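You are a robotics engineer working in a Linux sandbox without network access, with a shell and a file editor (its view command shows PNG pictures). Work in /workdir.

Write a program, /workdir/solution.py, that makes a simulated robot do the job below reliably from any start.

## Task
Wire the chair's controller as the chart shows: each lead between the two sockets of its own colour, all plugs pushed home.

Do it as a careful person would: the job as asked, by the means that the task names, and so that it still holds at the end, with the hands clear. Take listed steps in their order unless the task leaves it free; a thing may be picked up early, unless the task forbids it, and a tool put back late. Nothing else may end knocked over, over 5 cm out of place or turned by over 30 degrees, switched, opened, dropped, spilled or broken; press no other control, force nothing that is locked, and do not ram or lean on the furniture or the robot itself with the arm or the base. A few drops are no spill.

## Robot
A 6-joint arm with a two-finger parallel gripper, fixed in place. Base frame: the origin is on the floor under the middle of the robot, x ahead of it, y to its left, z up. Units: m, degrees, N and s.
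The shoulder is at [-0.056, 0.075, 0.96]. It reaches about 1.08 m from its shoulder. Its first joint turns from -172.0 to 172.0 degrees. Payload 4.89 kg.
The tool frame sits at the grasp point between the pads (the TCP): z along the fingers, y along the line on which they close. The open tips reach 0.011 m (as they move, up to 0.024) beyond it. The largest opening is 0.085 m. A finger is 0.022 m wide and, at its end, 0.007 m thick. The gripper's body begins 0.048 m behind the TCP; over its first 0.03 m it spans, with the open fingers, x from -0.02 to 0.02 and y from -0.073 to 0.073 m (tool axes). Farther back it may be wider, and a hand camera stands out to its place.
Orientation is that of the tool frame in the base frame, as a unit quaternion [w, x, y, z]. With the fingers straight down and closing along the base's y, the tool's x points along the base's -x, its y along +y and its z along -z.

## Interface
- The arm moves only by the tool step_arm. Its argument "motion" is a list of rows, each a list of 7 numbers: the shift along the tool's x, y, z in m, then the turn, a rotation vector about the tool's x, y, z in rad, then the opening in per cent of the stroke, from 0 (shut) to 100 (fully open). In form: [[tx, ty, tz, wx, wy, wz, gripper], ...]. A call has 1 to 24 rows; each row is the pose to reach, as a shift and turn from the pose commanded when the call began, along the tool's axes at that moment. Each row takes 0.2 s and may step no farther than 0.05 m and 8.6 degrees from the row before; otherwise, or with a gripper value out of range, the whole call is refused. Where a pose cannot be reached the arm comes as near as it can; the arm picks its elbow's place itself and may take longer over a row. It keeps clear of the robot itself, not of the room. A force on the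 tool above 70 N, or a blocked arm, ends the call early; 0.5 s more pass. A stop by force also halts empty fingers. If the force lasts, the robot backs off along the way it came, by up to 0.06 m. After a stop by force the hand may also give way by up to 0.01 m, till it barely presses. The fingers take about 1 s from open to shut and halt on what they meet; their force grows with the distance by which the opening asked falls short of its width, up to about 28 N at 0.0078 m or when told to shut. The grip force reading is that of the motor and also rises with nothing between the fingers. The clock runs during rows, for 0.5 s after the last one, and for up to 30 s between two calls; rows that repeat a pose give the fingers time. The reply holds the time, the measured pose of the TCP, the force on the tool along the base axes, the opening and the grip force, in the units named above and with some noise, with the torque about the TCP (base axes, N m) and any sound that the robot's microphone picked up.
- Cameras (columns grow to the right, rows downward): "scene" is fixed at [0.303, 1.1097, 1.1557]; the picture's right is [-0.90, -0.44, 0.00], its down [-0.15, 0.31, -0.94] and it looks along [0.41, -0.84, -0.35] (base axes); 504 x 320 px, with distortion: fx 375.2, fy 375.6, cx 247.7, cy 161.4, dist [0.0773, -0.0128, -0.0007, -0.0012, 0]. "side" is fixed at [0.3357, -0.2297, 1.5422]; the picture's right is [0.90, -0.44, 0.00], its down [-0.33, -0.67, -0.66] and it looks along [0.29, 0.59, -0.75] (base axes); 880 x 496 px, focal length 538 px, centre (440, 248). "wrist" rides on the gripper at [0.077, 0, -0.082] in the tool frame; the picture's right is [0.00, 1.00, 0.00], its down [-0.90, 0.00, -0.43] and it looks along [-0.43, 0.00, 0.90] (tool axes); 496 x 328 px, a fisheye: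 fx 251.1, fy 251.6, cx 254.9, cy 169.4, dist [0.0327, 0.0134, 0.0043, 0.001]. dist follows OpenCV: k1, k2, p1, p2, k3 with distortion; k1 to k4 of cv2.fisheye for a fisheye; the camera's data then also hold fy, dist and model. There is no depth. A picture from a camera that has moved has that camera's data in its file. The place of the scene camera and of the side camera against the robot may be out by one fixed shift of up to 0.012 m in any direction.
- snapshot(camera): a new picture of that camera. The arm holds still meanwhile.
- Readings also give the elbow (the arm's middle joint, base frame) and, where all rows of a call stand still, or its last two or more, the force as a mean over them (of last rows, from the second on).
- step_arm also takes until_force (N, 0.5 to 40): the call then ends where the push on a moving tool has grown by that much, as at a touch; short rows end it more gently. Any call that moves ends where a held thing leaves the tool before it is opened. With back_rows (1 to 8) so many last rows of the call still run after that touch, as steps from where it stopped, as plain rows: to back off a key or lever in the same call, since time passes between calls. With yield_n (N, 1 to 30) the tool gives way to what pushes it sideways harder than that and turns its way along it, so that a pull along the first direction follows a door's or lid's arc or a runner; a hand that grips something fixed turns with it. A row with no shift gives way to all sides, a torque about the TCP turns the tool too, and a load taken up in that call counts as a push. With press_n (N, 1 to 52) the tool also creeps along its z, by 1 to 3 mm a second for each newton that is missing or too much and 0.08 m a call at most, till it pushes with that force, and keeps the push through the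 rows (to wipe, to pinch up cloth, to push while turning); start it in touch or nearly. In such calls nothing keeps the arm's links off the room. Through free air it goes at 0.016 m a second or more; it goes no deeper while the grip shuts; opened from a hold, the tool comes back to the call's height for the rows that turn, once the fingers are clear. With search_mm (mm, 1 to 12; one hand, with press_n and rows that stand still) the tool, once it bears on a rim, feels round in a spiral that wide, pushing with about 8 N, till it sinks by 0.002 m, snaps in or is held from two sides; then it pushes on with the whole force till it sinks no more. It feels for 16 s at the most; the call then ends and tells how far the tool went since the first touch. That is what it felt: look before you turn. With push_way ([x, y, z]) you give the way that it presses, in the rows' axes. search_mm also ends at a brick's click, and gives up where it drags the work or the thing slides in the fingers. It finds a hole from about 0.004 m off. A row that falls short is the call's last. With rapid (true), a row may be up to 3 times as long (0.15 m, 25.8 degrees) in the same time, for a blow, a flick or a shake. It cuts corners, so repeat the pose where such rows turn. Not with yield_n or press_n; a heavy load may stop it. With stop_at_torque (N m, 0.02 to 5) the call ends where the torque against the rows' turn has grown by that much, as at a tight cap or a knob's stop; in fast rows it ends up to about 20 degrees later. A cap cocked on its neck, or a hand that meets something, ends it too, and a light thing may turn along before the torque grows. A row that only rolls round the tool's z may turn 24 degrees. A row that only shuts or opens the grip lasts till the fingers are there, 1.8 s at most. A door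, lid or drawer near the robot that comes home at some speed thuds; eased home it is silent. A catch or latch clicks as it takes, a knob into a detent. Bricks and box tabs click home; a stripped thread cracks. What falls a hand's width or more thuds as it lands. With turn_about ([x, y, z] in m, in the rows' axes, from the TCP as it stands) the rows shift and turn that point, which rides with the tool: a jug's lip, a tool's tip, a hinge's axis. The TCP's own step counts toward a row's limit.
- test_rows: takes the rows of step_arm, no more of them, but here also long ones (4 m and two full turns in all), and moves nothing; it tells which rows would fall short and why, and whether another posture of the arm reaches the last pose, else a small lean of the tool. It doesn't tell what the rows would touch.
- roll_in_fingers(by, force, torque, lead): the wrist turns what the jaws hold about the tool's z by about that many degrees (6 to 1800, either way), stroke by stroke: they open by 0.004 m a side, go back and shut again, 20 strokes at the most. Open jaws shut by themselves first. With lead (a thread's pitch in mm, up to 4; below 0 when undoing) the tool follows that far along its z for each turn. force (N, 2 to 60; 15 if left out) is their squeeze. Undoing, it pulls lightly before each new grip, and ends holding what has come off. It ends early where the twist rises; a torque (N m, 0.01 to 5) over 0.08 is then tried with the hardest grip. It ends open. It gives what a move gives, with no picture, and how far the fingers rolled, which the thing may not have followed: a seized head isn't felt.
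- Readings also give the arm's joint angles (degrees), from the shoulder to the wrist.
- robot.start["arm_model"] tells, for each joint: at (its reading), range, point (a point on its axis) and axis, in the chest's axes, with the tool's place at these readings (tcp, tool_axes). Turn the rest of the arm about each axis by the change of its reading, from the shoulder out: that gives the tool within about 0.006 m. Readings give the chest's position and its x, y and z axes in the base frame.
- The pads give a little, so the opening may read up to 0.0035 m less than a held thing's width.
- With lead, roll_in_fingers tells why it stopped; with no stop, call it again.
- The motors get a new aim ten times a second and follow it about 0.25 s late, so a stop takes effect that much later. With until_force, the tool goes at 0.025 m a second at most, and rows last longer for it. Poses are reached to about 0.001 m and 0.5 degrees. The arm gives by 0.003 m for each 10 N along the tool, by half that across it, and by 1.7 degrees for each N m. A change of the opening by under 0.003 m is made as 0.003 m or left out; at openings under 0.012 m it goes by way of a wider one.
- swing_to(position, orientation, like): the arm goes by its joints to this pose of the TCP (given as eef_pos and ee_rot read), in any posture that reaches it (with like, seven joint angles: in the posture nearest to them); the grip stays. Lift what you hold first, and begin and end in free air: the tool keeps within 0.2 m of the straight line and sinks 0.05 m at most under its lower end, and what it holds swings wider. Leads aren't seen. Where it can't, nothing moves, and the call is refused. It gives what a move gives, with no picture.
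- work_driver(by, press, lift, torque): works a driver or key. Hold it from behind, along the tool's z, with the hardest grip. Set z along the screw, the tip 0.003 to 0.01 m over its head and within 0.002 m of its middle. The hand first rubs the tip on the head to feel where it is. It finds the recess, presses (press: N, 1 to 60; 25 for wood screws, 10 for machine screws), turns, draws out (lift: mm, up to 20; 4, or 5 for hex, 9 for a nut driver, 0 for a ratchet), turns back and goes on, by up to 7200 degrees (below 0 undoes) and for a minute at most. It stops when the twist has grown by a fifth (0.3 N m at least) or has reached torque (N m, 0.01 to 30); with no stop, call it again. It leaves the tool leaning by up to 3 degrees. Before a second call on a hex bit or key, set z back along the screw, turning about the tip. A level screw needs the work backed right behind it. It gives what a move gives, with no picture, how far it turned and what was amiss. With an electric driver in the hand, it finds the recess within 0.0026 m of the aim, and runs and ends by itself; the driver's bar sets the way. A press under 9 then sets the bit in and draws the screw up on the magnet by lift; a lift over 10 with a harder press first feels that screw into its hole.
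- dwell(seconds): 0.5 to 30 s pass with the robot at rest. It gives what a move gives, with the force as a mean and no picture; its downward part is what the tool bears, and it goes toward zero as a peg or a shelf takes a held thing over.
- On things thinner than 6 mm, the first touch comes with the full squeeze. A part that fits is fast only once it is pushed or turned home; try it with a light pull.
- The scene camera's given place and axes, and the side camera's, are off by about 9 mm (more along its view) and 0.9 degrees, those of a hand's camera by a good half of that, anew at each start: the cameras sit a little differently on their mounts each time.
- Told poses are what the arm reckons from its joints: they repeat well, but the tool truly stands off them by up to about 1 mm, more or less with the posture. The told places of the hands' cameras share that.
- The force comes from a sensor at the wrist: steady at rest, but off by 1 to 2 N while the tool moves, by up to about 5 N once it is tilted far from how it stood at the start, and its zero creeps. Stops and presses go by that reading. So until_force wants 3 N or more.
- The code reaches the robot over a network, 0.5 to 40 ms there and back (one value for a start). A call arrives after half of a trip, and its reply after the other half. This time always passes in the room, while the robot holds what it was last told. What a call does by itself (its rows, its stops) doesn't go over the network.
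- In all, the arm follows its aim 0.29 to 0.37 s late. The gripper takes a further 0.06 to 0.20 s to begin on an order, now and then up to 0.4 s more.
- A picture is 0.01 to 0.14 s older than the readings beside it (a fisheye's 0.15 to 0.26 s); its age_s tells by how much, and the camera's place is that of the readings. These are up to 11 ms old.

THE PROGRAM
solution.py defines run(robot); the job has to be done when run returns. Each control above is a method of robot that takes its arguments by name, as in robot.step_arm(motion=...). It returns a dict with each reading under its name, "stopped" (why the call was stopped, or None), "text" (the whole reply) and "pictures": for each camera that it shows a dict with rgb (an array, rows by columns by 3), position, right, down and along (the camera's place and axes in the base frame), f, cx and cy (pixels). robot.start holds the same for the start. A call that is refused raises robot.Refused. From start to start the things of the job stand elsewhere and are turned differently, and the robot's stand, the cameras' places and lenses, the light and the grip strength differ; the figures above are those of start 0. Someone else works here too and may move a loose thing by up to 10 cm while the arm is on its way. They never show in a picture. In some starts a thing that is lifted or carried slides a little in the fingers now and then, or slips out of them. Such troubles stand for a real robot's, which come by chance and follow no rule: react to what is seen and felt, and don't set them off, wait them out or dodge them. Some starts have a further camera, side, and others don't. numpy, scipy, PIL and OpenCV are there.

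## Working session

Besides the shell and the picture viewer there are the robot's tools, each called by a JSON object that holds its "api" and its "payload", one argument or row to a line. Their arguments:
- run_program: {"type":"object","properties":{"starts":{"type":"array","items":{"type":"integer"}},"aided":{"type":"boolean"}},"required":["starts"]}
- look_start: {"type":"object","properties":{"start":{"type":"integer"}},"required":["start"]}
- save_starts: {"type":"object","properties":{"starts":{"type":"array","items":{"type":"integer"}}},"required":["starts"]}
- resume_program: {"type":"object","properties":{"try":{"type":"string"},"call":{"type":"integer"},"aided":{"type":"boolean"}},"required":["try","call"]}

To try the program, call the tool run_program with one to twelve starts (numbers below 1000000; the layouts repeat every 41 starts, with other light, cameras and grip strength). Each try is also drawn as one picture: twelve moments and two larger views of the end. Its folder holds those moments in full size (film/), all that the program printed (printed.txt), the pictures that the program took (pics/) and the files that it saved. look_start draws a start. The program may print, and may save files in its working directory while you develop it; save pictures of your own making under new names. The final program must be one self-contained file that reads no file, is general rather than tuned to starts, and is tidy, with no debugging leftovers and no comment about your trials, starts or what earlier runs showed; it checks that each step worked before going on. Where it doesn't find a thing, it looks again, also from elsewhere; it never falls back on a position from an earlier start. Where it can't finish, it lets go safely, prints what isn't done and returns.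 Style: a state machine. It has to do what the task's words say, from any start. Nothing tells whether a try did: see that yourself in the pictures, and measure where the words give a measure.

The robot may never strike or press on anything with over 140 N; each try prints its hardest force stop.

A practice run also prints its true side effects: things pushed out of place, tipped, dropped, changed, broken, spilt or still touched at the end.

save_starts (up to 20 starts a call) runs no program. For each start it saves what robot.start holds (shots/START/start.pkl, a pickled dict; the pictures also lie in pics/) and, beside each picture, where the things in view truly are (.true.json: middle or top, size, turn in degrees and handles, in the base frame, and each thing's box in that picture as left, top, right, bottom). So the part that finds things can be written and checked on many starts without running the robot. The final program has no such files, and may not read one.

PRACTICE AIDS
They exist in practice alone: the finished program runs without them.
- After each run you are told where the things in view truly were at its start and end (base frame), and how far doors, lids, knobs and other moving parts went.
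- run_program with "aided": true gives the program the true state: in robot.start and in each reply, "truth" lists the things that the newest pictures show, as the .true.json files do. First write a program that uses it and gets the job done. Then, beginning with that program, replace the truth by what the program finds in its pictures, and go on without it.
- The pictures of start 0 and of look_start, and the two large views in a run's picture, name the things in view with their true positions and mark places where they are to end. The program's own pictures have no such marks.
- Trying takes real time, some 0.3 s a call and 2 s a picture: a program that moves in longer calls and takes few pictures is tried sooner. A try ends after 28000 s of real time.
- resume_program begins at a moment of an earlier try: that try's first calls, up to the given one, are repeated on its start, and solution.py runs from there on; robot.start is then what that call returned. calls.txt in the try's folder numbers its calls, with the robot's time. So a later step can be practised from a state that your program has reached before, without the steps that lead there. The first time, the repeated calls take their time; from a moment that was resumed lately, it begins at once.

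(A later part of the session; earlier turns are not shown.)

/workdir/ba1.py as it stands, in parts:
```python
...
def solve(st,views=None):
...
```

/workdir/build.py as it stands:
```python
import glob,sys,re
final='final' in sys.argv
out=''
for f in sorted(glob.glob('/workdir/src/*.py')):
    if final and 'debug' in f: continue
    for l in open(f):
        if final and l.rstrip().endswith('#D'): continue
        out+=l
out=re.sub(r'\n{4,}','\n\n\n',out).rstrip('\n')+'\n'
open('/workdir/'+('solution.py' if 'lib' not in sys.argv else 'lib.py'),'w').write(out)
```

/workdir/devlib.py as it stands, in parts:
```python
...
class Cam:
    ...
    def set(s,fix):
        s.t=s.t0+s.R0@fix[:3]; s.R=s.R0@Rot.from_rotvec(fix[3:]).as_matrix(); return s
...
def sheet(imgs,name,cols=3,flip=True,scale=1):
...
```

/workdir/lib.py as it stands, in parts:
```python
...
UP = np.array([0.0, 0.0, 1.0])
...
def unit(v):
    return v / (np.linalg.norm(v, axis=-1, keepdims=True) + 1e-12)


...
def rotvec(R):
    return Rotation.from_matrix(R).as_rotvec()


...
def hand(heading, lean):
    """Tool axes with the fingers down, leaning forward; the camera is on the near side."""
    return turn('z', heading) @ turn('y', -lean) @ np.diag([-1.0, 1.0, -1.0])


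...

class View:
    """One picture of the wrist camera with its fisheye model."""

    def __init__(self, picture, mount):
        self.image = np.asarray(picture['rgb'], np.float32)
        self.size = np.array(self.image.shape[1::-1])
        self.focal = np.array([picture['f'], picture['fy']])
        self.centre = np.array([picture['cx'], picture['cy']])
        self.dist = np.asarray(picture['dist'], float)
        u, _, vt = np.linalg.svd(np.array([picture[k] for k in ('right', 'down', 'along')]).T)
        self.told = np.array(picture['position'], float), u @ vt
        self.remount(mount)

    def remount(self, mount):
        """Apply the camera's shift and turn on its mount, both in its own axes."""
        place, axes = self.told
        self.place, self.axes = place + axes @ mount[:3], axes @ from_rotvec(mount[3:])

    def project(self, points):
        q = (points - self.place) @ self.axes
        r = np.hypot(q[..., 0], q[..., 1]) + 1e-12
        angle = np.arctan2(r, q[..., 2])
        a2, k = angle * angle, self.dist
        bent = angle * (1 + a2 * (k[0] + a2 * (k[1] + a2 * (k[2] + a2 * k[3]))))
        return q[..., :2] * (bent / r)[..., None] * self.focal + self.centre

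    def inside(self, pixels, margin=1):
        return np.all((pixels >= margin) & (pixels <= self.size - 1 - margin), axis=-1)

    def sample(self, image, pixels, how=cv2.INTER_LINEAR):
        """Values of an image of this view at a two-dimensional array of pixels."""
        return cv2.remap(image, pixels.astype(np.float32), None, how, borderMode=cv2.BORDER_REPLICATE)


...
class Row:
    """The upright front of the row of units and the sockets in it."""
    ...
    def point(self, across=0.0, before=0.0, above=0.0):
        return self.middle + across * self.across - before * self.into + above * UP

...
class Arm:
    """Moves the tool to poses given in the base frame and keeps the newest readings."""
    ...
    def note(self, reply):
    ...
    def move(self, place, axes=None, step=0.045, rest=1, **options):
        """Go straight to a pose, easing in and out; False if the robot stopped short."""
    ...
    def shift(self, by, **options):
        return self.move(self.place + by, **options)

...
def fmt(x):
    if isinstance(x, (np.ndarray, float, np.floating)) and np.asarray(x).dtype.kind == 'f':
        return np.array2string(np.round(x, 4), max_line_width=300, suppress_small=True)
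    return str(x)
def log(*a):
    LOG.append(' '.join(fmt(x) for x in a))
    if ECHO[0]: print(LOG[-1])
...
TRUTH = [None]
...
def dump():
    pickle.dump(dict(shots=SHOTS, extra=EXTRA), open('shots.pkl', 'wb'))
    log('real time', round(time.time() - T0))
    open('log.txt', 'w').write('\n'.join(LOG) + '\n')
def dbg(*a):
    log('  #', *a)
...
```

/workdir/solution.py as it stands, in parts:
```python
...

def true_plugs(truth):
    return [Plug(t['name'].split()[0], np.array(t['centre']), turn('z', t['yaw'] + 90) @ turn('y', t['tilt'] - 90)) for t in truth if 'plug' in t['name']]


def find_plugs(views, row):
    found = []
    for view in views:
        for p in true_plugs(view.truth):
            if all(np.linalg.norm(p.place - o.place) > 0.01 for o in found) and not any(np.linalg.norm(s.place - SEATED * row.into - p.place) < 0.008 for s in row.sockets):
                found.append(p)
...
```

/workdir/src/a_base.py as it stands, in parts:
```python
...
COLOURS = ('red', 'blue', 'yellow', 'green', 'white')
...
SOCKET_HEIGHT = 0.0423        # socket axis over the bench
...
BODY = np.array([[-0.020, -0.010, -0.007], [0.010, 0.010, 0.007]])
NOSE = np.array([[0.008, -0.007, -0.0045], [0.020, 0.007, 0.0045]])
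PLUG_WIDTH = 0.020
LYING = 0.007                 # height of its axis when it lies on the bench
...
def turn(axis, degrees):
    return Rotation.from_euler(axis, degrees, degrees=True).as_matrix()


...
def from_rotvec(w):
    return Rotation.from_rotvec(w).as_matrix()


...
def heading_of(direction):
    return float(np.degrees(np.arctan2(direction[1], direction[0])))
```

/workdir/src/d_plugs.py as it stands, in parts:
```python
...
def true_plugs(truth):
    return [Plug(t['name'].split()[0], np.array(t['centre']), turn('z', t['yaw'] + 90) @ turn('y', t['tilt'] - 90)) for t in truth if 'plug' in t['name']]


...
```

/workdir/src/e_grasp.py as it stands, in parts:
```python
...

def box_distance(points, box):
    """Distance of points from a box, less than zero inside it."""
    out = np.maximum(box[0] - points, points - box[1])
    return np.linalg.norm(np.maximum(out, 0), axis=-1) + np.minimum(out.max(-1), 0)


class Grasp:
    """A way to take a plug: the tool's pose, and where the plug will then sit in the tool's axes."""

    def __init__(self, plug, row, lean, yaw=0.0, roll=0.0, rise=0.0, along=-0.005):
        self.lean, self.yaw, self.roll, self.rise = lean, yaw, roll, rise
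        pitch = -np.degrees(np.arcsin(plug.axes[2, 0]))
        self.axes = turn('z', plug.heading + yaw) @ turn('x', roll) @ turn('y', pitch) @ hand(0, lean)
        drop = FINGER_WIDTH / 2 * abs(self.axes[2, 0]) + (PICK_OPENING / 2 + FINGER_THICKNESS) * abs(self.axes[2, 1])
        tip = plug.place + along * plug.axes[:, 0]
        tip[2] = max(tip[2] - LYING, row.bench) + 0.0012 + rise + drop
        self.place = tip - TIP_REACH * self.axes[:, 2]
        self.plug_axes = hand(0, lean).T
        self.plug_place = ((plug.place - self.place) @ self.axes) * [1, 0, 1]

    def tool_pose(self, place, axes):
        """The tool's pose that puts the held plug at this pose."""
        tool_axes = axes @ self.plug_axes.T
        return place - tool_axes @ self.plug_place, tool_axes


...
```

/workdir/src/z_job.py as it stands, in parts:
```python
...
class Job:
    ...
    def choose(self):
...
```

```bash
cd /workdir && sed -n '92,95p' runs/008_start1/calls.txt | cut -c1-200; python3 build.py lib; cat > exp.sh <<'EOF'
#!/bin/bash
# usage: exp.sh file  -> solution.py = lib + experiment
python3 build.py lib
cat lib.py $1 > solution.py
cat >> solution.py <<'E2'


def run(robot):
    try:
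        experiment(robot)
    except Exception:
        import traceback; log(traceback.format_exc()); print('CRASH')
    dump()
E2
EOF
chmod +x exp.sh; cat > tmp/e1.py <<'EOF'

class FakeReach:
    def __init__(s,*a): pass
Reach=FakeReach
def experiment(robot):
    arm=Arm(robot); arm.opening=0
    A=hand(0.05,20); p0=np.array([0.7711,0.5462,0.8017])  # gap 16
    for dy,dz in [(-1.2,0),(0,0),(-0.6,0),(-2,0),(-3,0),(1,0),(-1.2,1),(-1.2,2),(-1.2,-1),(-1.2,-2)]:
        o=np.array([0,dy,dz])*1e-3
        arm.move(p0+o+[0.002,0,0],A,rest=3); arm.move(p0+o+[0.002,0,0],A,rest=3)
        f0=arm.force.copy()
        T=[t for t in robot.snapshot(camera='wrist')['truth'] if t['name']=='red plug']
        dbg('OFFSET',dy,dz,[t['centre'] for t in T if t['centre'][2]>0.77], (arm.place-p0)*1e3)
        d=np.array([1.0,0,0])@arm.axes
        for k in range(14):
            s=0.003 if k==0 else 0.001
            arm.note(robot.step_arm(motion=[[*map(float,d*s),0,0,0,0]]*4))
            dbg('cmd',11-k,'gap %.1f'%(16-(arm.place-p0)[0]*1e3),np.round((arm.place-p0)[1:]*1e3,1),np.round(arm.force-f0,1),np.round(np.degrees(rotvec(arm.axes@A.T)),1),'SNAP' if arm.snapped else '')
            if -(arm.force-f0)[0]>8.5 or arm.snapped: break
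        if arm.snapped: break
        arm.shift(np.array([-0.012,0,0]))
EOF
./exp.sh tmp/e1.py
```

```text
92 118.6 s snapshot
93 119.9 s step_arm
94 121.2 s step_arm
95 121.2 s snapshot
```

{"api": "resume_program", "payload": {
  "try": "008_start1",
  "call": 93,
  "aided": true
}}

```text
start 1: the program ran to its end; ended at 301 s after 129 calls; force stops 0; side effects: cw red lead b is still touched; picture: runs/009_start1/film.png
truly, at the start (base frame, m): red lead middle [0.615, 0.57, 0.743]; red plug middle [0.717, 0.486, 0.747], turned -106.0 degrees; red plug middle [0.748, 0.585, 0.747], turned -108.0 degrees; blue lead middle [0.562, 0.644, 0.745]; blue plug middle [0.69, 0.632, 0.747], turned -69.0 degrees; blue plug middle [0.664, 0.735, 0.747], turned -70.0 degrees; yellow lead middle [0.575, 0.357, 0.743]; yellow plug middle [0.68, 0.437, 0.747], turned -76.0 degrees; yellow plug middle [0.706, 0.336, 0.747], turned -76.0 degrees; green lead middle [0.559, 0.193, 0.743]; green plug middle [0.672, 0.263, 0.747], turned -82.0 degrees; green plug middle [0.687, 0.16, 0.747], turned -82.0 degrees; white lead middle [0.547, 0.007, 0.743]; white plug middle [0.672, 0.05, 0.747], turned -94.0 degrees; white plug middle [0.665, -0.054, 0.747], turned -94.0 degrees
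truly, at the end (base frame, m): red lead middle [0.638, 0.545, 0.753]; red plug middle [0.717, 0.484, 0.747], turned -95.0 degrees; red plug middle [0.786, 0.545, 0.781], turned -90.0 degrees; blue lead middle [0.559, 0.646, 0.743]; blue plug middle [0.688, 0.632, 0.747], turned -74.0 degrees; blue plug middle [0.664, 0.735, 0.747], turned -70.0 degrees; yellow lead middle [0.646, 0.327, 0.752]; yellow plug middle [0.8, 0.308, 0.781], turned -90.0 degrees; yellow plug middle [0.707, 0.333, 0.747], turned -58.0 degrees; green lead middle [0.559, 0.193, 0.743]; green plug middle [0.672, 0.263, 0.747], turned -82.0 degrees; green plug middle [0.687, 0.16, 0.747], turned -82.0 degrees; white lead middle [0.547, 0.007, 0.743]; white plug middle [0.672, 0.05, 0.747], turned -94.0 degrees; white plug middle [0.665, -0.054, 0.747], turned -94.0 degrees; wiring chart middle [1.064, 0.398, 0.873], turned -92.0 degrees
```

```bash
cd /workdir && d=$(ls -d runs/009*); grep -v '^    mv' $d/log.txt | cut -c1-120
```

```text
  # OFFSET -1.2 0 [[0.786, 0.545, 0.782]] [ 1.9 -1.1  0. ]
  # cmd 11 gap 11.0 [-1.4  0. ] [0.6 0.  0.5] [ 0.3 -0.3  0.1] 
  # cmd 10 gap 9.9 [-1.4  0.6] [0.6 0.6 0.3] [ 0.3 -0.3  0.1] 
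  # cmd 9 gap 9.3 [-1.9 -0.2] [-0.2  1.1 -0.6] [ 0.3 -0.1  0.1] 
  # cmd 8 gap 8.2 [-1.7  0.1] [-2.   0.6 -2. ] [ 0.3 -0.   0.1] 
  # cmd 7 gap 7.7 [-1.5  0.2] [-3.   0.2 -2.5] [ 0.2 -0.  -0. ] 
  # cmd 6 gap 7.7 [-1.3 -0.1] [-3.7 -0.  -2.6] [ 0.2  0.1 -0. ] 
  # cmd 5 gap 7.5 [-1.4  0. ] [-6.5 -0.1 -2.3] [0.2 0.2 0.1] 
  # cmd 4 gap 5.9 [-1.4  0.1] [-5.7 -1.1 -2.1] [0.2 0.2 0.1] 
  # cmd 3 gap 5.9 [-1.4  0.1] [-5.6 -1.2 -2. ] [0.2 0.2 0.1] 
  # cmd 2 gap 5.0 [-1.4  0.2] [-8.4 -1.4 -1.4] [0.1 0.3 0.1] 
  # cmd 1 gap 4.8 [-1.4  0.2] [-9.7 -1.8 -1.2] [0.1 0.4 0.1] 
  # OFFSET 0 0 [[0.786, 0.546, 0.782]] [ 2.2 -0.3  0.7]
  # cmd 11 gap 10.9 [0.2 0.5] [-0.5  0.2  0.4] [-0.2 -0.   0.2] 
  # cmd 10 gap 10.3 [-0.6  0.1] [-0.6  0.1  0.3] [-0.2 -0.   0.2] 
  # cmd 9 gap 9.0 [-0.2 -0.1] [-1.6 -0.  -0.1] [-0.2 -0.   0.2] 
  # cmd 8 gap 9.0 [-0.2 -0.1] [-1.8  0.1 -0. ] [-0.2 -0.   0.2] 
  # cmd 7 gap 8.9 [-0.2  0. ] [-5.5 -1.8  0.6] [-0.1  0.2  0. ] 
  # cmd 6 gap 8.3 [-0.4  0.1] [-6.1 -2.   0.5] [-0.1  0.2  0. ] 
  # cmd 5 gap 8.0 [-0.5  0.1] [-9.3 -3.9  1.1] [-0.2  0.3 -0.1] 
  # OFFSET -0.6 0 [[0.786, 0.546, 0.782]] [ 2.3 -0.1 -0.3]
  # cmd 11 gap 10.6 [-0.4 -0.1] [ 0.1 -0.2 -0. ] [-0.2 -0.   0.2] 
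  # cmd 10 gap 9.8 [0.  0.1] [ 0.1 -0.7 -0.2] [-0.2 -0.   0.2] 
  # cmd 9 gap 8.9 [-0.8  0. ] [-1.3 -0.6 -0.4] [-0.2 -0.   0.2] 
  # cmd 8 gap 8.4 [-0.6  0.1] [-3.7 -1.6 -0.2] [-0.1  0.1  0. ] 
  # cmd 7 gap 8.4 [-0.7  0.1] [-5.4 -2.4 -0. ] [-0.1  0.2  0. ] 
  # cmd 6 gap 7.9 [-1.   0.1] [-6.6 -2.4  0.2] [ 0.1  0.2 -0. ] 
  # cmd 5 gap 7.7 [-1.   0.1] [-9.5 -4.4  0.6] [-0.   0.3 -0. ] 
  # OFFSET -2 0 [[0.786, 0.544, 0.783]] [ 2.1 -2.4  0.5]
  # cmd 11 gap 11.2 [-2.2 -0.1] [ 0.4  0.3 -0.2] [ 0.2 -0.1 -0. ] 
  # cmd 10 gap 10.3 [-2.1 -0.1] [ 0.4 -0.1  0.1] [ 0.2 -0.1 -0. ] 
  # cmd 9 gap 9.5 [-2.6 -0.1] [-0.4  0.2  0.3] [ 0.2 -0.1 -0. ] 
  # cmd 8 gap 8.6 [-2.  0.] [-1.9 -0.1  0.5] [ 0.2 -0.  -0. ] 
  # cmd 7 gap 7.8 [-1.9  0.1] [-3.2 -0.5  0.3] [ 0.2  0.1 -0. ] 
  # cmd 6 gap 7.4 [-1.7  0.2] [-4.  -0.8  0.2] [ 0.2  0.1 -0. ] 
  # cmd 5 gap 7.0 [-1.7  0. ] [-5.3 -0.4  0.4] [ 0.2  0.2 -0. ] 
  # cmd 4 gap 6.7 [-1.6  0. ] [-6.1 -0.6  0.5] [ 0.2  0.2 -0. ] 
  # cmd 3 gap 5.8 [-1.7  0.3] [-7.2  0.4  0.1] [0.2 0.2 0.1] 
  # cmd 2 gap 5.4 [-1.7  0.4] [-8.7  0.2  0.4] [0.2 0.3 0.1] 
  # OFFSET -3 0 [[0.786, 0.543, 0.782]] [ 2.1 -3.5 -0.2]
  # cmd 11 gap 11.3 [-2.8 -0.4] [-0.4 -0.4  0.1] [ 0.2 -0.  -0. ] 
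  # cmd 10 gap 10.1 [-3.4 -0.3] [-0.5 -0.7  0. ] [ 0.2 -0.  -0. ] 
  # cmd 9 gap 9.0 [-3.   0.1] [-1.1 -0.3 -1.4] [ 0.2  0.1 -0. ] 
  # cmd 8 gap 8.6 [-2.5 -0.1] [-3.5 -0.1 -1.3] [ 0.2  0.1 -0. ] 
  # cmd 7 gap 8.5 [-2.5  0. ] [-5.4  1.1 -1.1] [0.3 0.1 0.1] 
  # cmd 6 gap 7.8 [-2.2  0.2] [-5.6  0.6 -0.7] [0.3 0.2 0.1] 
  # cmd 5 gap 6.7 [-1.7  0.2] [-7.   0.8 -1. ] [0.3 0.2 0.1] 
  # cmd 4 gap 6.5 [-1.8  0.2] [-7.7  1.8 -1. ] [0.3 0.3 0.2] 
  # cmd 3 gap 5.6 [-1.9  0.2] [-7.4  1.6 -1.2] [0.3 0.3 0.2] 
  # cmd 2 gap 4.9 [-1.8  0.2] [-9.8  0.7 -0.3] [0.3 0.4 0.1] 
  # OFFSET 1 0 [[0.785, 0.548, 0.782]] [1.9 1.1 0.1]
  # cmd 11 gap 11.1 [0.9 0.4] [-0.7  0.6 -0.4] [-0.2  0.2  0. ] 
  # cmd 10 gap 9.8 [1.  0.4] [-0.2 -0.   0. ] [-0.2  0.2  0. ] 
  # cmd 9 gap 9.8 [1.  0.4] [-0.1 -0.1  0.1] [-0.2  0.2  0. ] 
  # cmd 8 gap 9.7 [1.2 0.4] [-4.2 -1.3  0.7] [-0.2  0.3 -0.1] 
  # cmd 7 gap 9.6 [1.2 0.5] [-6.7 -1.2  1. ] [-0.2  0.4  0. ] 
  # cmd 6 gap 9.6 [1.2 0.5] [-8.8 -0.6  1.2] [-0.2  0.5  0.2] 
  # OFFSET -1.2 1 [[0.786, 0.546, 0.782]] [ 2.2 -0.6  0.4]
  # cmd 11 gap 10.8 [-1.2  0.3] [0.1 0.  0.6] [ 0.2 -0.1 -0. ] 
  # cmd 10 gap 9.9 [-0.7  0.4] [-0.1  0.   0.4] [ 0.2 -0.1 -0. ] 
  # cmd 9 gap 9.1 [-1.2 -0.1] [-0.7 -0.2 -0.4] [ 0.2 -0.  -0. ] 
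  # cmd 8 gap 8.4 [-1.   0.2] [-2.8 -0.6 -1.5] [ 0.2  0.1 -0. ] 
  # cmd 7 gap 8.0 [-0.8  0.2] [-4.6 -1.5 -0.7] [ 0.2  0.1 -0. ] 
  # cmd 6 gap 7.6 [-1.   0.1] [-6.8 -1.6 -1.5] [ 0.1  0.3 -0. ] 
  # cmd 5 gap 7.5 [-1.   0.1] [-6.9 -1.6 -1.5] [ 0.1  0.3 -0. ] 
  # cmd 4 gap 5.9 [-1.5  0.1] [-7.3 -2.7 -0.4] [ 0.1  0.2 -0.1] 
  # cmd 3 gap 5.5 [-1.6  0.1] [-8.7 -3.6 -0.9] [-0.1  0.2  0.3] 
  # OFFSET -1.2 2 [[0.786, 0.545, 0.784]] [ 2.  -1.3  1.8]
  # cmd 11 gap 10.8 [-1.5  1.5] [-0.5 -0.6  0. ] [ 0.5  0.1 -0.1] 
  # cmd 10 gap 10.8 [-1.5  1.5] [-0.6 -0.8 -0.2] [ 0.5  0.1 -0.1] 
  # cmd 9 gap 9.3 [-1.1  1.1] [ 0.  -0.4 -0.7] [ 0.4  0.3 -0.1] 
  # cmd 8 gap 8.9 [-1.5  0.7] [-1.7  0.  -2.5] [ 0.5  0.4 -0.1] 
  # cmd 7 gap 8.0 [-1.4  0.4] [-2.7 -0.9 -2.8] [ 0.4  0.4 -0.1] 
  # cmd 6 gap 7.8 [-1.2  0.6] [-4.  -1.4 -2.6] [ 0.4  0.4 -0.1] 
  # cmd 5 gap 6.8 [-1.4  0.7] [-6.1 -1.8 -2.2] [ 0.4  0.5 -0.1] 
  # cmd 4 gap 5.7 [-1.6  0.4] [-5.6 -1.4 -2.6] [ 0.4  0.5 -0.1] 
  # cmd 3 gap 5.4 [-1.6  0.4] [-6.9 -1.7 -2.4] [ 0.4  0.7 -0.1] 
  # cmd 2 gap 5.3 [-1.6  0.4] [-7.5 -1.8 -2.3] [ 0.4  0.7 -0.1] 
  # cmd 1 gap 4.8 [-1.2  0.8] [-10.4  -3.   -2. ] [ 0.2  0.8 -0.1] 
  # OFFSET -1.2 -1 [[0.786, 0.546, 0.781]] [ 2.6 -1.  -0.9]
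  # cmd 11 gap 11.1 [-1.2 -1.1] [0.2 0.2 0.2] [-0.2 -0.   0.4] 
  # cmd 10 gap 9.7 [-0.6 -1.1] [-0.1  0.6 -1. ] [-0.2 -0.   0.4] 
  # cmd 9 gap 9.3 [-1.3  0.1] [-1.4  0.4  1.3] [-0.2 -0.1  0.4] 
  # cmd 8 gap 8.4 [-1.   0.1] [-2.2 -0.2  2.3] [-0.2 -0.1  0.4] 
  # cmd 7 gap 8.2 [-0.9  0.1] [-4.2 -1.1  2.4] [-0.3  0.1  0.2] 
  # cmd 6 gap 7.8 [-1.1  0.1] [-6.1 -1.2  2.5] [-0.3  0.1  0.4] 
  # cmd 5 gap 7.7 [-1.1  0.1] [-8.8 -3.1  3. ] [-0.4  0.2  0.2] 
  # OFFSET -1.2 -2 [[0.786, 0.545, 0.78]] [ 1.7 -0.9 -2. ]
  # cmd 11 gap 11.3 [-1.5 -1.4] [ 0.  -0.3 -0. ] [ 0.1 -0.3 -0.1] 
  # cmd 10 gap 10.6 [-2.  -1.5] [ 0.4 -0.2 -0.4] [ 0.1 -0.3 -0.1] 
  # cmd 9 gap 9.3 [-1.4 -0.5] [-1.  -0.2  1.6] [ 0.1 -0.4 -0.1] 
  # cmd 8 gap 8.7 [-1.1 -0.3] [-1.  -0.4  1.9] [ 0.1 -0.4 -0.1] 
  # cmd 7 gap 8.6 [-1.2 -0.3] [-1.1  0.5  1.9] [ 0.2 -0.3 -0.1] 
  # cmd 6 gap 7.5 [-1.2 -0.2] [-3.4 -0.4  1.4] [ 0.2 -0.2 -0.3] 
  # cmd 5 gap 7.4 [-1.2 -0.1] [-5.4 -1.   1.7] [ 0.1 -0.  -0.1] 
  # cmd 4 gap 6.0 [-1.2 -0.1] [-4.5 -0.2  2. ] [ 0.1 -0.  -0.1] 
  # cmd 3 gap 5.8 [-1.1 -0.1] [-5.6 -0.4  2.3] [ 0.1 -0.  -0.1] 
  # cmd 2 gap 5.5 [-1.4  0.1] [-7.1  0.3  2.5] [ 0.1  0.1 -0.1] 
  # cmd 1 gap 5.1 [-1.3  0.1] [-9.6 -1.9  3. ] [ 0.   0.2 -0.2] 
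real time 106
```

```bash
cd /workdir
cat > t5.py <<'EOF'
from lib import *
import pickle,glob,json
from devlib import sheet
D=pickle.load(open('tmp/rows.pkl','rb'))
def truth_of(st):
    T={}
    for f in glob.glob(f'shots/{st%41}/pics/*.true.json'):
        j=json.load(open(f)); j=j if isinstance(j,list) else j.get('things',j)
        for t in j:
            if 'plug' in t['name']: T[tuple(t['centre'])]=t
    return true_plugs(T.values())
def bench_of(img):
    r,g,b=img[::4,::4].reshape(-1,3).T
    m=(g>1.25*r)&(g>1.05*b)&(g>50)
    return np.median(img[::4,::4].reshape(-1,3)[m],0)
import collections
R=collections.defaultdict(list)
for st,(P,mount,pl) in D.items():
    T=truth_of(st)
    V=[View(p,mount) for p in P]
    B=np.array([bench_of(v.image) for v in V])
    print(st,'bench',B.mean(0).round(),B.std(0).round(1),np.log(B[:,0]/B[:,1]).std().round(3),np.log(B[:,2]/B[:,1]).std().round(3))
    for v,b in zip(V,B):
        for p in T:
            if np.linalg.norm(p.place-v.place)>0.25: continue
            for name,pts in (('top',[(x,y,.007) for x in(-.014,-.005,.004) for y in (-.005,0,.005)]),('rear',[(-.02,y,z) for y in(-.007,.007) for z in(-.002,0.002)]),('nose',[(.016,y,.0045) for y in(-.003,0,.003)]),('boot',[(x,0,.003) for x in(-.024,-.026)]),('cord',[(-.04,0,-0.001)])):
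                px=v.project(p.place+np.array(pts)@p.axes.T)
                if not v.inside(px,3).all(): continue
                if name=='rear' and (v.place-p.place)@p.axes[:,0]>-0.06: continue
                c=np.median(v.sample(v.image,px[None])[0],0)/b
                R[(p.colour if name in('top','rear','cord') else '',name)].append([np.log(c[0]/c[1]),np.log(c[2]/c[1]),np.log(c[1]),st])
        img=cv2.GaussianBlur(v.image,(0,0),0.8)[:70].reshape(-1,3)/b
        L=np.log(np.maximum(img,0.01)); q=np.c_[L[:,0]-L[:,1],L[:,2]-L[:,1],L[:,1]]
        q=q[(abs(q[:,0])<0.5)&(abs(q[:,1])<0.3)]
        R[('','bench')]+=[[*x,st] for x in q[::200]]
for k in sorted(R):
    a=np.array(R[k]); print(k,len(a),*[np.percentile(a[:,i],[3,50,97]).round(2) for i in range(3)])
pickle.dump(dict(R),open('tmp/col.pkl','wb'))
EOF
python3 t5.py
```

```text
1 bench [ 76. 149. 123.] [ 8.7 15.7 13.8] 0.015 0.009
4 bench [ 78. 147. 115.] [4.9 7.4 7.1] 0.022 0.014
8 bench [ 75. 130.  90.] [4.6 7.2 5.5] 0.024 0.01
10 bench [ 60. 114.  89.] [3.6 6.9 5.6] 0.011 0.007
12 bench [ 66. 130. 107.] [ 6.1 11.4  9.9] 0.009 0.007
13 bench [ 72. 129.  98.] [ 7.9 13.5 10.9] 0.013 0.009
15 bench [ 73. 140. 113.] [5.5 9.4 8.8] 0.014 0.012
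18 bench [ 82. 142. 106.] [ 7.8 12.2  9.9] 0.017 0.009
19 bench [ 67. 120.  92.] [ 6.8 11.5  9.2] 0.02 0.01
47 bench [ 83. 154. 125.] [ 7.9 13.4 12.2] 0.017 0.013
('', 'bench') 15579 [-0.13  0.    0.29] [-0.04  0.01  0.1 ] [-0.88 -0.02  0.19]
('', 'boot') 152 [0.36 0.6  0.64] [0.11 0.26 0.28] [-0.93 -0.61 -0.35]
('', 'nose') 244 [0.55 0.62 0.67] [0.18 0.21 0.27] [0.39 0.55 0.71]
('blue', 'cord') 15 [-0.04  0.04  0.08] [0.81 0.85 0.89] [-0.8  -0.47 -0.35]
('blue', 'rear') 16 [-0.62 -0.27  0.19] [0.48 0.71 0.89] [-1.38 -1.   -0.56]
('blue', 'top') 18 [-0.03  0.03  0.25] [0.72 0.83 0.91] [-0.31 -0.17  0.06]
('green', 'cord') 32 [-0.37 -0.29 -0.21] [-0.35 -0.3  -0.25] [-0.46 -0.06  0.14]
('green', 'rear') 28 [-0.94 -0.65  0.11] [-0.55 -0.39 -0.05] [-0.93 -0.73 -0.35]
('green', 'top') 42 [-0.39 -0.24 -0.05] [-0.33 -0.28 -0.18] [0.04 0.18 0.34]
('red', 'cord') 18 [1.2  1.69 1.75] [0.03 0.14 0.19] [-1.28 -0.85 -0.66]
('red', 'rear') 12 [0.64 1.36 1.61] [-0.12  0.01  0.06] [-1.65 -1.22 -0.77]
('red', 'top') 32 [1.18 1.57 1.8 ] [0.19 0.22 0.25] [-0.86 -0.49 -0.09]
('white', 'cord') 7 [0.59 0.62 0.65] [0.17 0.21 0.21] [0.22 0.28 0.46]
('white', 'rear') 8 [0.45 0.51 0.54] [0.12 0.14 0.17] [-0.37 -0.3  -0.16]
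('white', 'top') 12 [0.59 0.64 0.65] [0.2  0.22 0.27] [0.31 0.51 0.63]
('yellow', 'cord') 48 [0.74 0.82 0.86] [-1.36 -1.05 -0.74] [-0.15  0.18  0.36]
('yellow', 'rear') 23 [0.52 0.73 0.83] [-1.62 -0.92 -0.41] [-0.68 -0.49 -0.32]
('yellow', 'top') 68 [0.63 0.79 0.87] [-1.22 -0.75 -0.19] [0.18 0.42 0.54]
```

```bash
cd /workdir && cat > t6.py <<'EOF'
from lib import *
import pickle
from devlib import sheet
S=pickle.load(open('runs/008_start1/shots.pkl','rb'))['shots']+pickle.load(open('runs/007_start47/shots.pkl','rb'))['shots']
C=[]
for s in S:
    v=View(s['pic'],s['mount'])
    for p in true_plugs(s['truth']):
        px=v.project(p.place+np.array([[-.035,0,0],[.022,0,0]])@p.axes.T)
        if v.inside(px,25).all() and p.colour in('yellow','red','blue'): C.append((np.linalg.norm(p.place-v.place),v,p,s['tag']))
C.sort(key=lambda c:c[0])
ims=[];last=[]
for d,v,p,tag in C:
    w=unit(p.place-v.place)@p.axes
    if any(np.linalg.norm(w-o)<0.25 for o in last): continue
    last.append(w)
    f=unit(p.place-v.place); r=unit(np.cross(f,UP)); u=np.cross(r,f)
    a,b=np.meshgrid(np.arange(-200,200)*0.00016,np.arange(-200,200)*0.00016)
    ims.append(v.sample(v.image,v.project(p.place-0.005*p.axes[:,0]-a[...,None]*r+b[...,None]*u),cv2.INTER_CUBIC)); print(round(d,3),tag,w.round(2))
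    if len(ims)==8: break
sheet(ims,'tmp/a.png',4)
EOF
python3 t6.py
```

```text
0.084 down [ 0.56 -0.1  -0.82]
0.122 plug [ 0.15 -0.48 -0.87]
0.129 down [ 0.73  0.42 -0.53]
0.132 nosnap [ 0.75 -0.03 -0.66]
0.132 held [ 0.9  -0.03 -0.44]
0.146 rim [ 0.86 -0.32 -0.41]
0.152 held [ 0.88  0.25 -0.4 ]
0.17 down [ 0.65 -0.65 -0.4 ]
```

View /workdir/tmp/a.png

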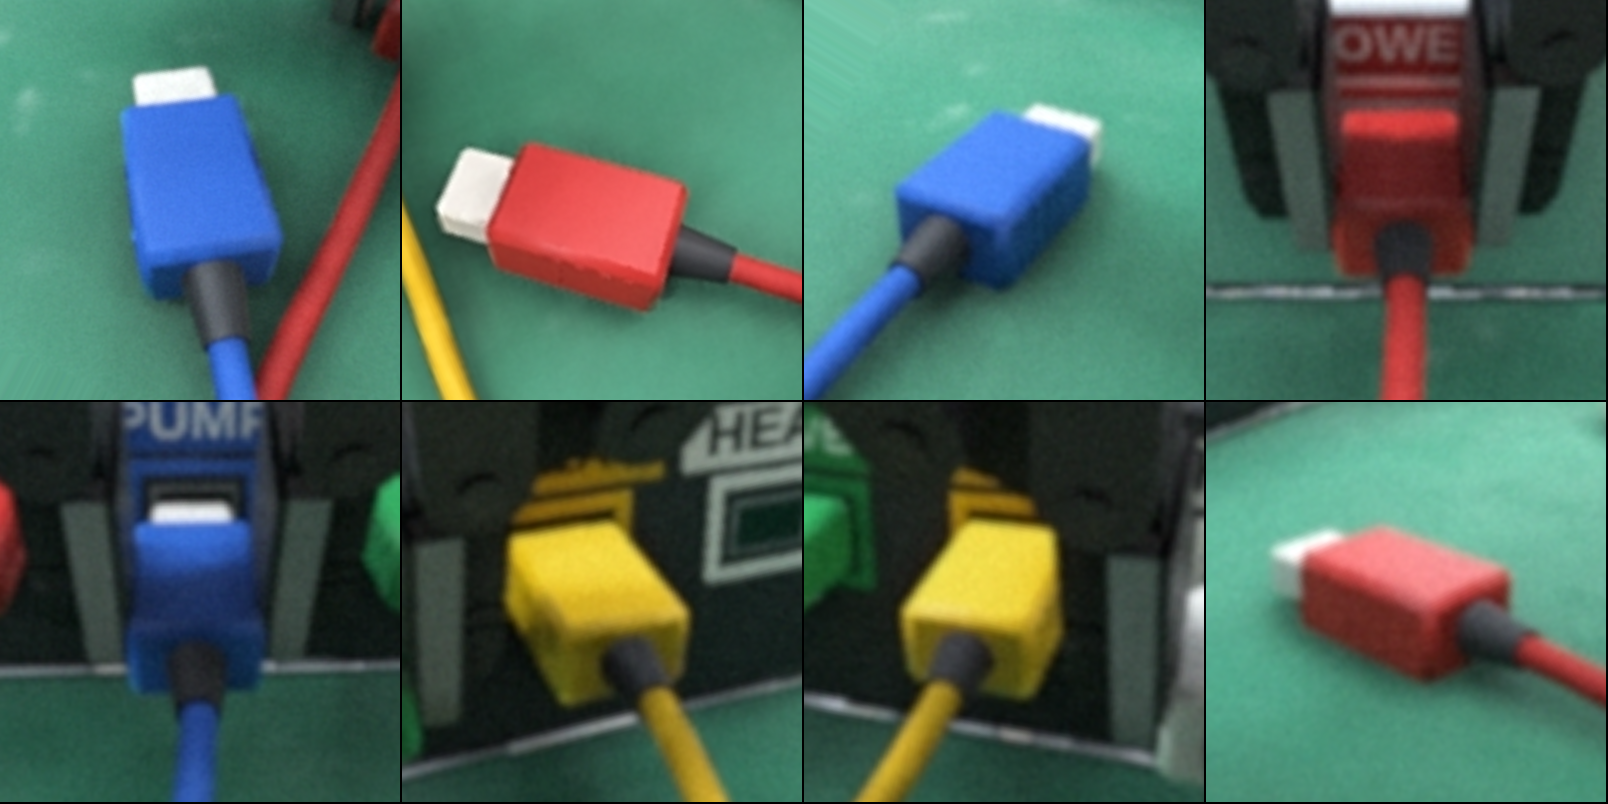

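```bash
cd /workdir && python3 - <<'EOF'
s=open('src/b_view.py').read()
s=s.replace('''class View:''','''def ramp(x, zero, one):
    return np.clip((x - zero) / (one - zero), 0, 1)


def colour_maps(image):
    """How well each pixel fits each lead's colour, or black, judged against the bench's green."""
    pixels = image[::3, ::3].reshape(-1, 3)
    red, green, blue = pixels.T
    bench = pixels[(green > 1.25 * red) & (green > 1.05 * blue) & (green > 50)]
    bench = np.median(bench, 0) if len(bench) > 200 else np.array([0.75, 1.35, 1.05]) * pixels.mean()
    logs = np.log((cv2.GaussianBlur(image, (0, 0), 0.7) + 3) / (bench + 3).astype(np.float32))
    u, v, light = logs[..., 0] - logs[..., 1], logs[..., 2] - logs[..., 1], logs[..., 1]
    grey = ramp(u, 0.2, 0.4) * ramp(u, 1.0, 0.8) * ramp(v, -0.12, 0.03) * ramp(v, 0.5, 0.35)
    return {'red': ramp(u, 0.8, 1.1) * ramp(v, -0.5, -0.25),
            'blue': ramp(v, 0.35, 0.55) * ramp(u, 0.6, 0.45),
            'yellow': ramp(v, -0.05, -0.35) * ramp(u, 0.25, 0.5) * ramp(u, 1.3, 1.1),
            'green': ramp(v, -0.07, -0.17) * ramp(u, 0.2, 0.03) * ramp(light, -1.7, -1.3),
            'white': grey * ramp(light, -0.6, -0.25),
            'black': ramp(light, -0.1, -0.4) * ramp(u, 0.0, 0.3) * ramp(u, 1.1, 0.85)
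            * ramp(v, -0.3, -0.05) * ramp(v, 0.6, 0.4)}


class View:''')
s=s.replace('''        self.remount(mount)

''','''        self.remount(mount)
        self.maps = colour_maps(self.image)

''',1)
s=s.rstrip('\n')+'''

    def shows(self, colour, points):
        """How well the picture fits this colour at an array of points; 0 outside the picture."""
        pixels = self.project(points)
        flat = pixels.reshape(-1, pixels.shape[-2], 2)
        return self.sample(self.maps[colour], flat).reshape(pixels.shape[:-1]) * self.inside(pixels)


'''
open('src/b_view.py','w').write(s)
s=open('src/a_base.py').read()
s=s.replace("PLUG_WIDTH = 0.020","ROUNDING = (0.0018, 0.001)     # of the body's and the nose's edges\nBOOT = np.array([[-0.020, 0.0040], [-0.0305, 0.0030]])  # black cone behind the body: x, radius\nCORD_RADIUS = 0.0024\nPLUG_WIDTH = 0.020")
s+='''

def box_distance(points, box):
    """Distance of points from a box, less than zero inside it."""
    out = np.maximum(box[0] - points, points - box[1])
    return np.linalg.norm(np.maximum(out, 0), axis=-1) + np.minimum(out.max(-1), 0)


def grid(*runs):
    return np.array(list(itertools.product(*runs)), float)


'''
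open('src/a_base.py','w').write(s)
s=open('src/e_grasp.py').read()
a=s.index('def box_distance'); b=s.index('class Grasp')
open('src/e_grasp.py','w').write(s[:a]+s[b:])
open('src/y_debug.py','a').write('''
def true_plugs(truth):
    return [Plug(t['name'].split()[0], np.array(t['centre']), turn('z', t['yaw'] + 90) @ turn('y', t['tilt'] - 90)) for t in truth or [] if 'plug' in t['name']]
def truth_err(plug):
    T = [p for p in true_plugs(TRUTH[0]) if p.colour == plug.colour]
    if not T: return ''
    t = min(T, key=lambda p: np.linalg.norm(p.place - plug.place))
    return 'err ' + fmt(np.round((plug.place - t.place) @ t.axes * 1e3, 1)) + fmt(np.round(np.degrees(rotvec(t.axes.T @ plug.axes)), 1))
''')
EOF
cat > src/d_plugs.py <<'EOF'
# ---------------------------------------------------------------- plugs

def box_outline(box, radius, eye):
    """Points on the outline of a rounded box as seen from eye, and their outward normals."""
    inner = box + [[radius], [-radius]]
    points, normals = [], []
    for a, i, j in itertools.product(range(3), (0, 1), (0, 1)):
        b, c = (a + 1) % 3, (a + 2) % 3
        sb, sc = 2 * i - 1, 2 * j - 1
        eb, ec = sb * (eye[b] - box[i, b]), sc * (eye[c] - box[j, c])
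        if eb * ec < 0:
            normal = np.zeros(3)
            normal[[b, c]] = unit(np.array([sb * abs(ec), sc * abs(eb)]))
            edge = np.zeros((int((inner[1, a] - inner[0, a]) / 0.002) + 1, 3))
            edge[:, a] = np.linspace(inner[0, a] + 0.0005, inner[1, a] - 0.0005, len(edge))
            edge[:, [b, c]] = inner[i, b], inner[j, c]
            points.append(edge + radius * normal)
            normals.append(np.tile(normal, (len(edge), 1)))
    return np.concatenate(points), np.concatenate(normals)


def boot_outline(eye):
    """The same for the boot: its two flanks and the arcs where it meets the body and the cord."""
    ahead = np.array([1.0, 0.0, 0.0])
    near = unit(eye * [0, 1, 1])
    side = np.cross(ahead, near)
    points, normals = [], []
    for share, sign in itertools.product((0.15, 0.35, 0.55, 0.75), (-1, 1)):
        x, radius = BOOT[0] + share * (BOOT[1] - BOOT[0])
        points.append(x * ahead + sign * radius * side)
        normals.append(sign * side)
    for (x, radius), way in ((BOOT[0], 1), ((BOOT[1, 0], CORD_RADIUS), -1)):
        for angle in (-0.6, -0.2, 0.2, 0.6):
            out = np.cos(angle) * near + np.sin(angle) * side
            points.append(x * ahead + radius * out)
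            normal = unit(np.cross(np.cross(ahead, out), eye - points[-1]))
            normals.append(normal * way * np.sign(normal[0]))
    return np.array(points), np.array(normals)


def plug_outline(eye):
    """The visible outlines of body (part 0), nose (1) and boot (2), in the plug's axes."""
    outlines = [box_outline(BODY, ROUNDING[0], eye), box_outline(NOSE, ROUNDING[1], eye), boot_outline(eye)]
    points, normals = (np.concatenate(both) for both in zip(*outlines))
    parts = np.repeat(np.arange(3), [len(p) for p, _ in outlines])
    path = points + np.arange(0.0005, 0.035, 0.002)[:, None, None] * unit(eye - points)
    in_tail = (path[..., 0] < BOOT[0, 0]) & (np.hypot(path[..., 1], path[..., 2]) < BOOT[0, 1])
    hidden = ((box_distance(path, BODY) < 0) & (parts != 0) | (box_distance(path, NOSE) < 0) & (parts != 1)
              | in_tail & (parts != 2)).any(0)
    return points[~hidden], normals[~hidden], parts[~hidden]


class Plug:
    """A plug's colour and pose, with the means to match that pose to pictures."""

    def __init__(self, colour, place, axes, score=0.0):
        self.colour, self.place, self.axes, self.score = colour, place, axes, score

    @property
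    def heading(self):
        return heading_of(self.axes[:, 0])

    @property
    def inks(self):
        return self.colour, 'white', 'black'

    def outline(self, view):
        """The outline in this view: offsets from the middle, normals (base frame) and parts."""
        points, normals, parts = plug_outline((view.place - self.place) @ self.axes)
        return points @ self.axes.T, normals @ self.axes.T, parts

    def likeness(self, view, shifts=np.zeros((1, 3))):
        """How much the view looks like this plug, from 0 to 1, for each of these shifts of it."""
        offsets, normals, parts = self.outline(view)
        places = (self.place + shifts)[:, None]
        core = grid((-0.012, -0.004, 0.004), (-0.005, 0, 0.005), (0.004,)) @ self.axes.T
        total, weights = 0.2 * view.shows(self.colour, places + core).mean(-1), 0.2
        for part, (ink, weight) in enumerate(zip(self.inks, (0.4, 0.22, 0.18))):
            if (parts == part).sum() > 2:
                edge, out = places + offsets[parts == part], normals[parts == part]
                total += weight * (view.shows(ink, edge - 0.0013 * out) - view.shows(ink, edge + 0.002 * out)).mean(-1)
                weights += weight
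        return total / weights

    def search(self, view, shifts, turns):
        """The best likeness among all these shifts and turns (base frame) of this plug."""
        best = self
        for k, change in enumerate(turns):
            turned = Plug(self.colour, self.place, change @ self.axes)
            scores = turned.likeness(view, shifts)
            if k == 0 or scores.max() > best.score:
                best = Plug(self.colour, self.place + shifts[scores.argmax()], turned.axes, scores.max())
        return best

    def edges(self, view, span):
        """For the outline's points: the rows of the fit, how far out the edge lies, and weights."""
        offsets, normals, parts = self.outline(view)
        pixel = np.linalg.norm(self.place - view.place) / view.focal[0]
        n = int(2 * span) + 5
        steps = np.arange(-n, n + 1) / 2
        points = (self.place + offsets)[:, None] + (steps * pixel)[:, None] * normals[:, None]
        colours = view.sample(view.image, view.project(points), cv2.INTER_CUBIC)
        slope = np.linalg.norm(np.roll(colours, 1, 1) - np.roll(colours, -1, 1), axis=-1)
        ink = np.choose(parts[:, None], [view.shows(name, points) for name in self.inks])
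        merit = (slope / (slope + 0.06 * np.linalg.norm(colours, axis=-1) + 3) * np.roll(ink, 3, 1)
                 * (1 - 0.8 * np.roll(ink, -4, 1)) * (slope >= ndimage.maximum_filter1d(slope, 3)))
        k = (merit * np.exp(-0.5 * (steps / span) ** 2))[:, 5:-5].argmax(1) + 5
        each = np.arange(len(k))
        a, b, c = (slope[each, k + d] for d in (-1, 0, 1))
        found = steps[k] + np.clip(0.25 * (a - c) / np.minimum(a + c - 2 * b, -1e-6), -0.25, 0.25)
        return np.c_[normals, np.cross(offsets, normals)] / pixel, found, merit[each, k]

    def fit(self, views, prior, spread):
        """Fit the outline to the views' edges; spread tells how far (m and degrees, in its
        own axes) the pose is expected to lie from that of prior."""
        plug = self
        spread = np.r_[spread[:3], np.radians(spread[3:])]
        stiff = np.kron(np.eye(2), prior.axes.T) / spread[:, None]
        for span in (3.5, 2.5, 2.0, 1.5):
            rows, found, merit = (np.concatenate(x) for x in zip(*(plug.edges(view, span) for view in views)))
            astray = stiff @ np.r_[prior.place - plug.place, rotvec(prior.axes @ plug.axes.T)]
            step = np.zeros(6)
            for scale in (span, span / 2, 0.7):
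                weights = 0.5 * merit / (1 + ((found - rows @ step) / scale) ** 2)
                step = np.linalg.solve(rows.T * weights @ rows + stiff.T @ stiff,
                                       rows.T * weights @ found + stiff.T @ astray)
            plug = Plug(self.colour, plug.place + step[:3], from_rotvec(step[3:]) @ plug.axes)
        plug.score = max(plug.likeness(view)[0] for view in views)
        return plug


ON_BENCH = np.array([0.02, 0.02, 0.001, 3, 3, 40])


def plugs_in_view(view, row, colours):
    """All that looks like a plug of these colours lying on the bench in a view from above."""
    cell = 0.0015
    along, before = np.meshgrid(row.along(view.place) + np.arange(-0.3, 0.3, cell), np.arange(0.004, 0.45, cell))
    points = row.point(along[..., None], before[..., None], LYING - SOCKET_HEIGHT)
    found = []
    for colour in colours:
        mass = cv2.GaussianBlur(view.shows(colour, points), (0, 0), 0.005 / cell)
        peaks = (mass > 0.55) & (mass == ndimage.maximum_filter(mass, 15))
        for place in points[peaks][np.argsort(-mass[peaks])[:8]]:
            plug = Plug(colour, place, row.axes).search(
                view, grid(*[np.arange(-0.012, 0.013, 0.003)] * 2, (0,)), [turn('z', a) for a in range(0, 360, 15)])
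            if plug.score > 0.3:
                found.append(plug.fit([view], plug, ON_BENCH))
    return found


def find_plugs(views, row, colours=COLOURS):
    """The plugs that lie on the bench, the clearest first."""
    plugs = []
    found = [plug for view in views for plug in plugs_in_view(view, row, colours)]
    for plug in sorted(found, key=lambda p: -p.score):
        if plug.score > 0.35 and all(np.linalg.norm(plug.place - p.place) > 0.018 for p in plugs):
            plugs.append(plug)
    return plugs


EOF
python3 build.py lib; cat > t7.py <<'EOF'
from lib import *
import pickle,time,sys
from devlib import sheet
def load(d):
    D=pickle.load(open(d+'/shots.pkl','rb')); S=D['shots']
    V=[]
    for s in S:
        v=View(s['pic'],s['mount']); v.s=s; v.T=true_plugs(s['truth']); V.append(v)
    return D,V
def err(p,T):
    T=[t for t in T if t.colour==p.colour]
    if not T: return np.full(6,999.)
    t=min(T,key=lambda t:np.linalg.norm(t.place-p.place))
    return np.r_[(p.place-t.place)@t.axes*1e3,np.degrees(rotvec(t.axes.T@p.axes))]
if __name__=='__main__':
    D,V=load('runs/008_start1')
    row=Row(D['extra']['row']['places'])
    tops=[v for v in V if v.s['tag']=='top']
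    for k in (0,3,27,45):
        t=time.time(); P=find_plugs(tops[k:k+3],row); T=sum([v.T for v in tops[k:k+3]],[])
        print('scan',k,round(time.time()-t,1),len(set(tuple(t.place) for t in T if t.place[2]<0.77)))
        for p in P: print('  ',p.colour,round(p.score,2),p.place.round(3),err(p,T).round(1))
EOF
python3 t7.py
```

```text
scan 0 3.5 10
   green 0.83 [0.672 0.264 0.747] [ 0.1  1.3 -0.2 -0.2  0.5 -1.7]
   blue 0.82 [0.69  0.633 0.747] [ 0.6  0.9 -0.2 -0.4  1.3 -0.9]
   green 0.8 [0.687 0.161 0.747] [ 0.3  1.2 -0.3  0.1 -0.1  0.7]
   yellow 0.79 [0.68  0.438 0.747] [ 0.3  1.3 -0.2  0.1  0.1  0.1]
   yellow 0.77 [0.706 0.337 0.747] [ 0.1  1.3 -0.2  0.3  0.4 -0.1]
   red 0.77 [0.748 0.586 0.747] [-0.5  1.2 -0.2 -0.6  0.4 -0.8]
   red 0.76 [0.717 0.488 0.747] [-0.4  1.4 -0.3  0.   0.  -0.1]
   blue 0.75 [0.665 0.736 0.747] [ 0.9  0.9 -0.3  0.3  0.4  1. ]
   white 0.74 [0.672 0.052 0.747] [ 0.3  1.7 -0.3  0.1  0.1 -0.3]
   white 0.69 [ 0.665 -0.053  0.747] [ 0.3  1.  -0.2  0.3  0.3 -0.2]
scan 3 3.5 9
   green 0.83 [0.672 0.264 0.747] [ 0.4  0.9 -0.2 -0.1  0.6 -0.8]
   blue 0.8 [0.69  0.634 0.747] [ 0.8  1.6 -0.3  0.1  1.2 -1. ]
   green 0.79 [0.688 0.161 0.747] [ 0.8  1.  -0.3  0.1 -0.3  1.2]
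   red 0.76 [0.718 0.487 0.747] [ 0.1  1.6 -0.3  0.1 -0.2  0.6]
   red 0.75 [0.748 0.586 0.747] [-0.9  1.3 -0.2 -0.8  0.5 -0.3]
   white 0.72 [0.673 0.051 0.747] [ 0.6  1.5 -0.2 -0.   0.3 -0.9]
   yellow 0.7 [0.707 0.334 0.747] [ 0.8 -0.1 -0.3  0.1  0.3 -1.1]
   blue 0.69 [0.664 0.737 0.747] [ 0.9  1.4 -0.2  0.2  0.2  1. ]
   white 0.67 [ 0.665 -0.054  0.747] [ 0.5  0.  -0.2  0.3  0.1 -0. ]
   yellow 0.36 [0.815 0.334 0.747] [ 1.540e+01  2.630e+01 -3.520e+01  1.000e-01  1.000e-01 -1.072e+02]
scan 27 2.8 5
   blue 0.84 [0.687 0.633 0.747] [-0.3  1.2 -0.2 -0.3  0.4  0.6]
   yellow 0.77 [0.707 0.334 0.747] [ 0.7  0.3 -0.3 -1.  -0.  -2.9]
   blue 0.76 [0.664 0.736 0.747] [ 0.4  0.8 -0.3  0.3  0.2  1.4]
   white 0.71 [0.672 0.05  0.747] [ 0.4  0.3 -0.2  0.   0.  -0.8]
   white 0.68 [ 0.665 -0.053  0.747] [ 0.4  1.  -0.2  0.2 -0.1 -0.1]
   yellow 0.38 [0.818 0.301 0.747] [ 21.2  -7.  -32.8   2.3  -3.5 -65.1]
   green 0.37 [0.817 0.321 0.747] [ 14.8 -29.1 -37.    2.1   2.7  67.9]
scan 45 3.1 1
   yellow 0.76 [0.707 0.334 0.747] [ 1.   0.7 -0.3 -0.6 -0.2 -3. ]
   white 0.4 [ 0.819 -0.011  0.747] [ 1.95e+01 -1.14e+01 -3.52e+01  3.00e-01 -1.00e-01  1.36e+02]
   green 0.39 [0.814 0.383 0.747] [ 12.7  33.1 -36.9  -2.    2.7 -76.1]
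   green 0.37 [0.817 0.322 0.747] [ 14.1 -28.5 -37.    2.1   2.5  69.8]
   red 0.36 [0.816 0.416 0.747] [ 14.4 -18.  -36.7   1.8   1.4 109.3]
```

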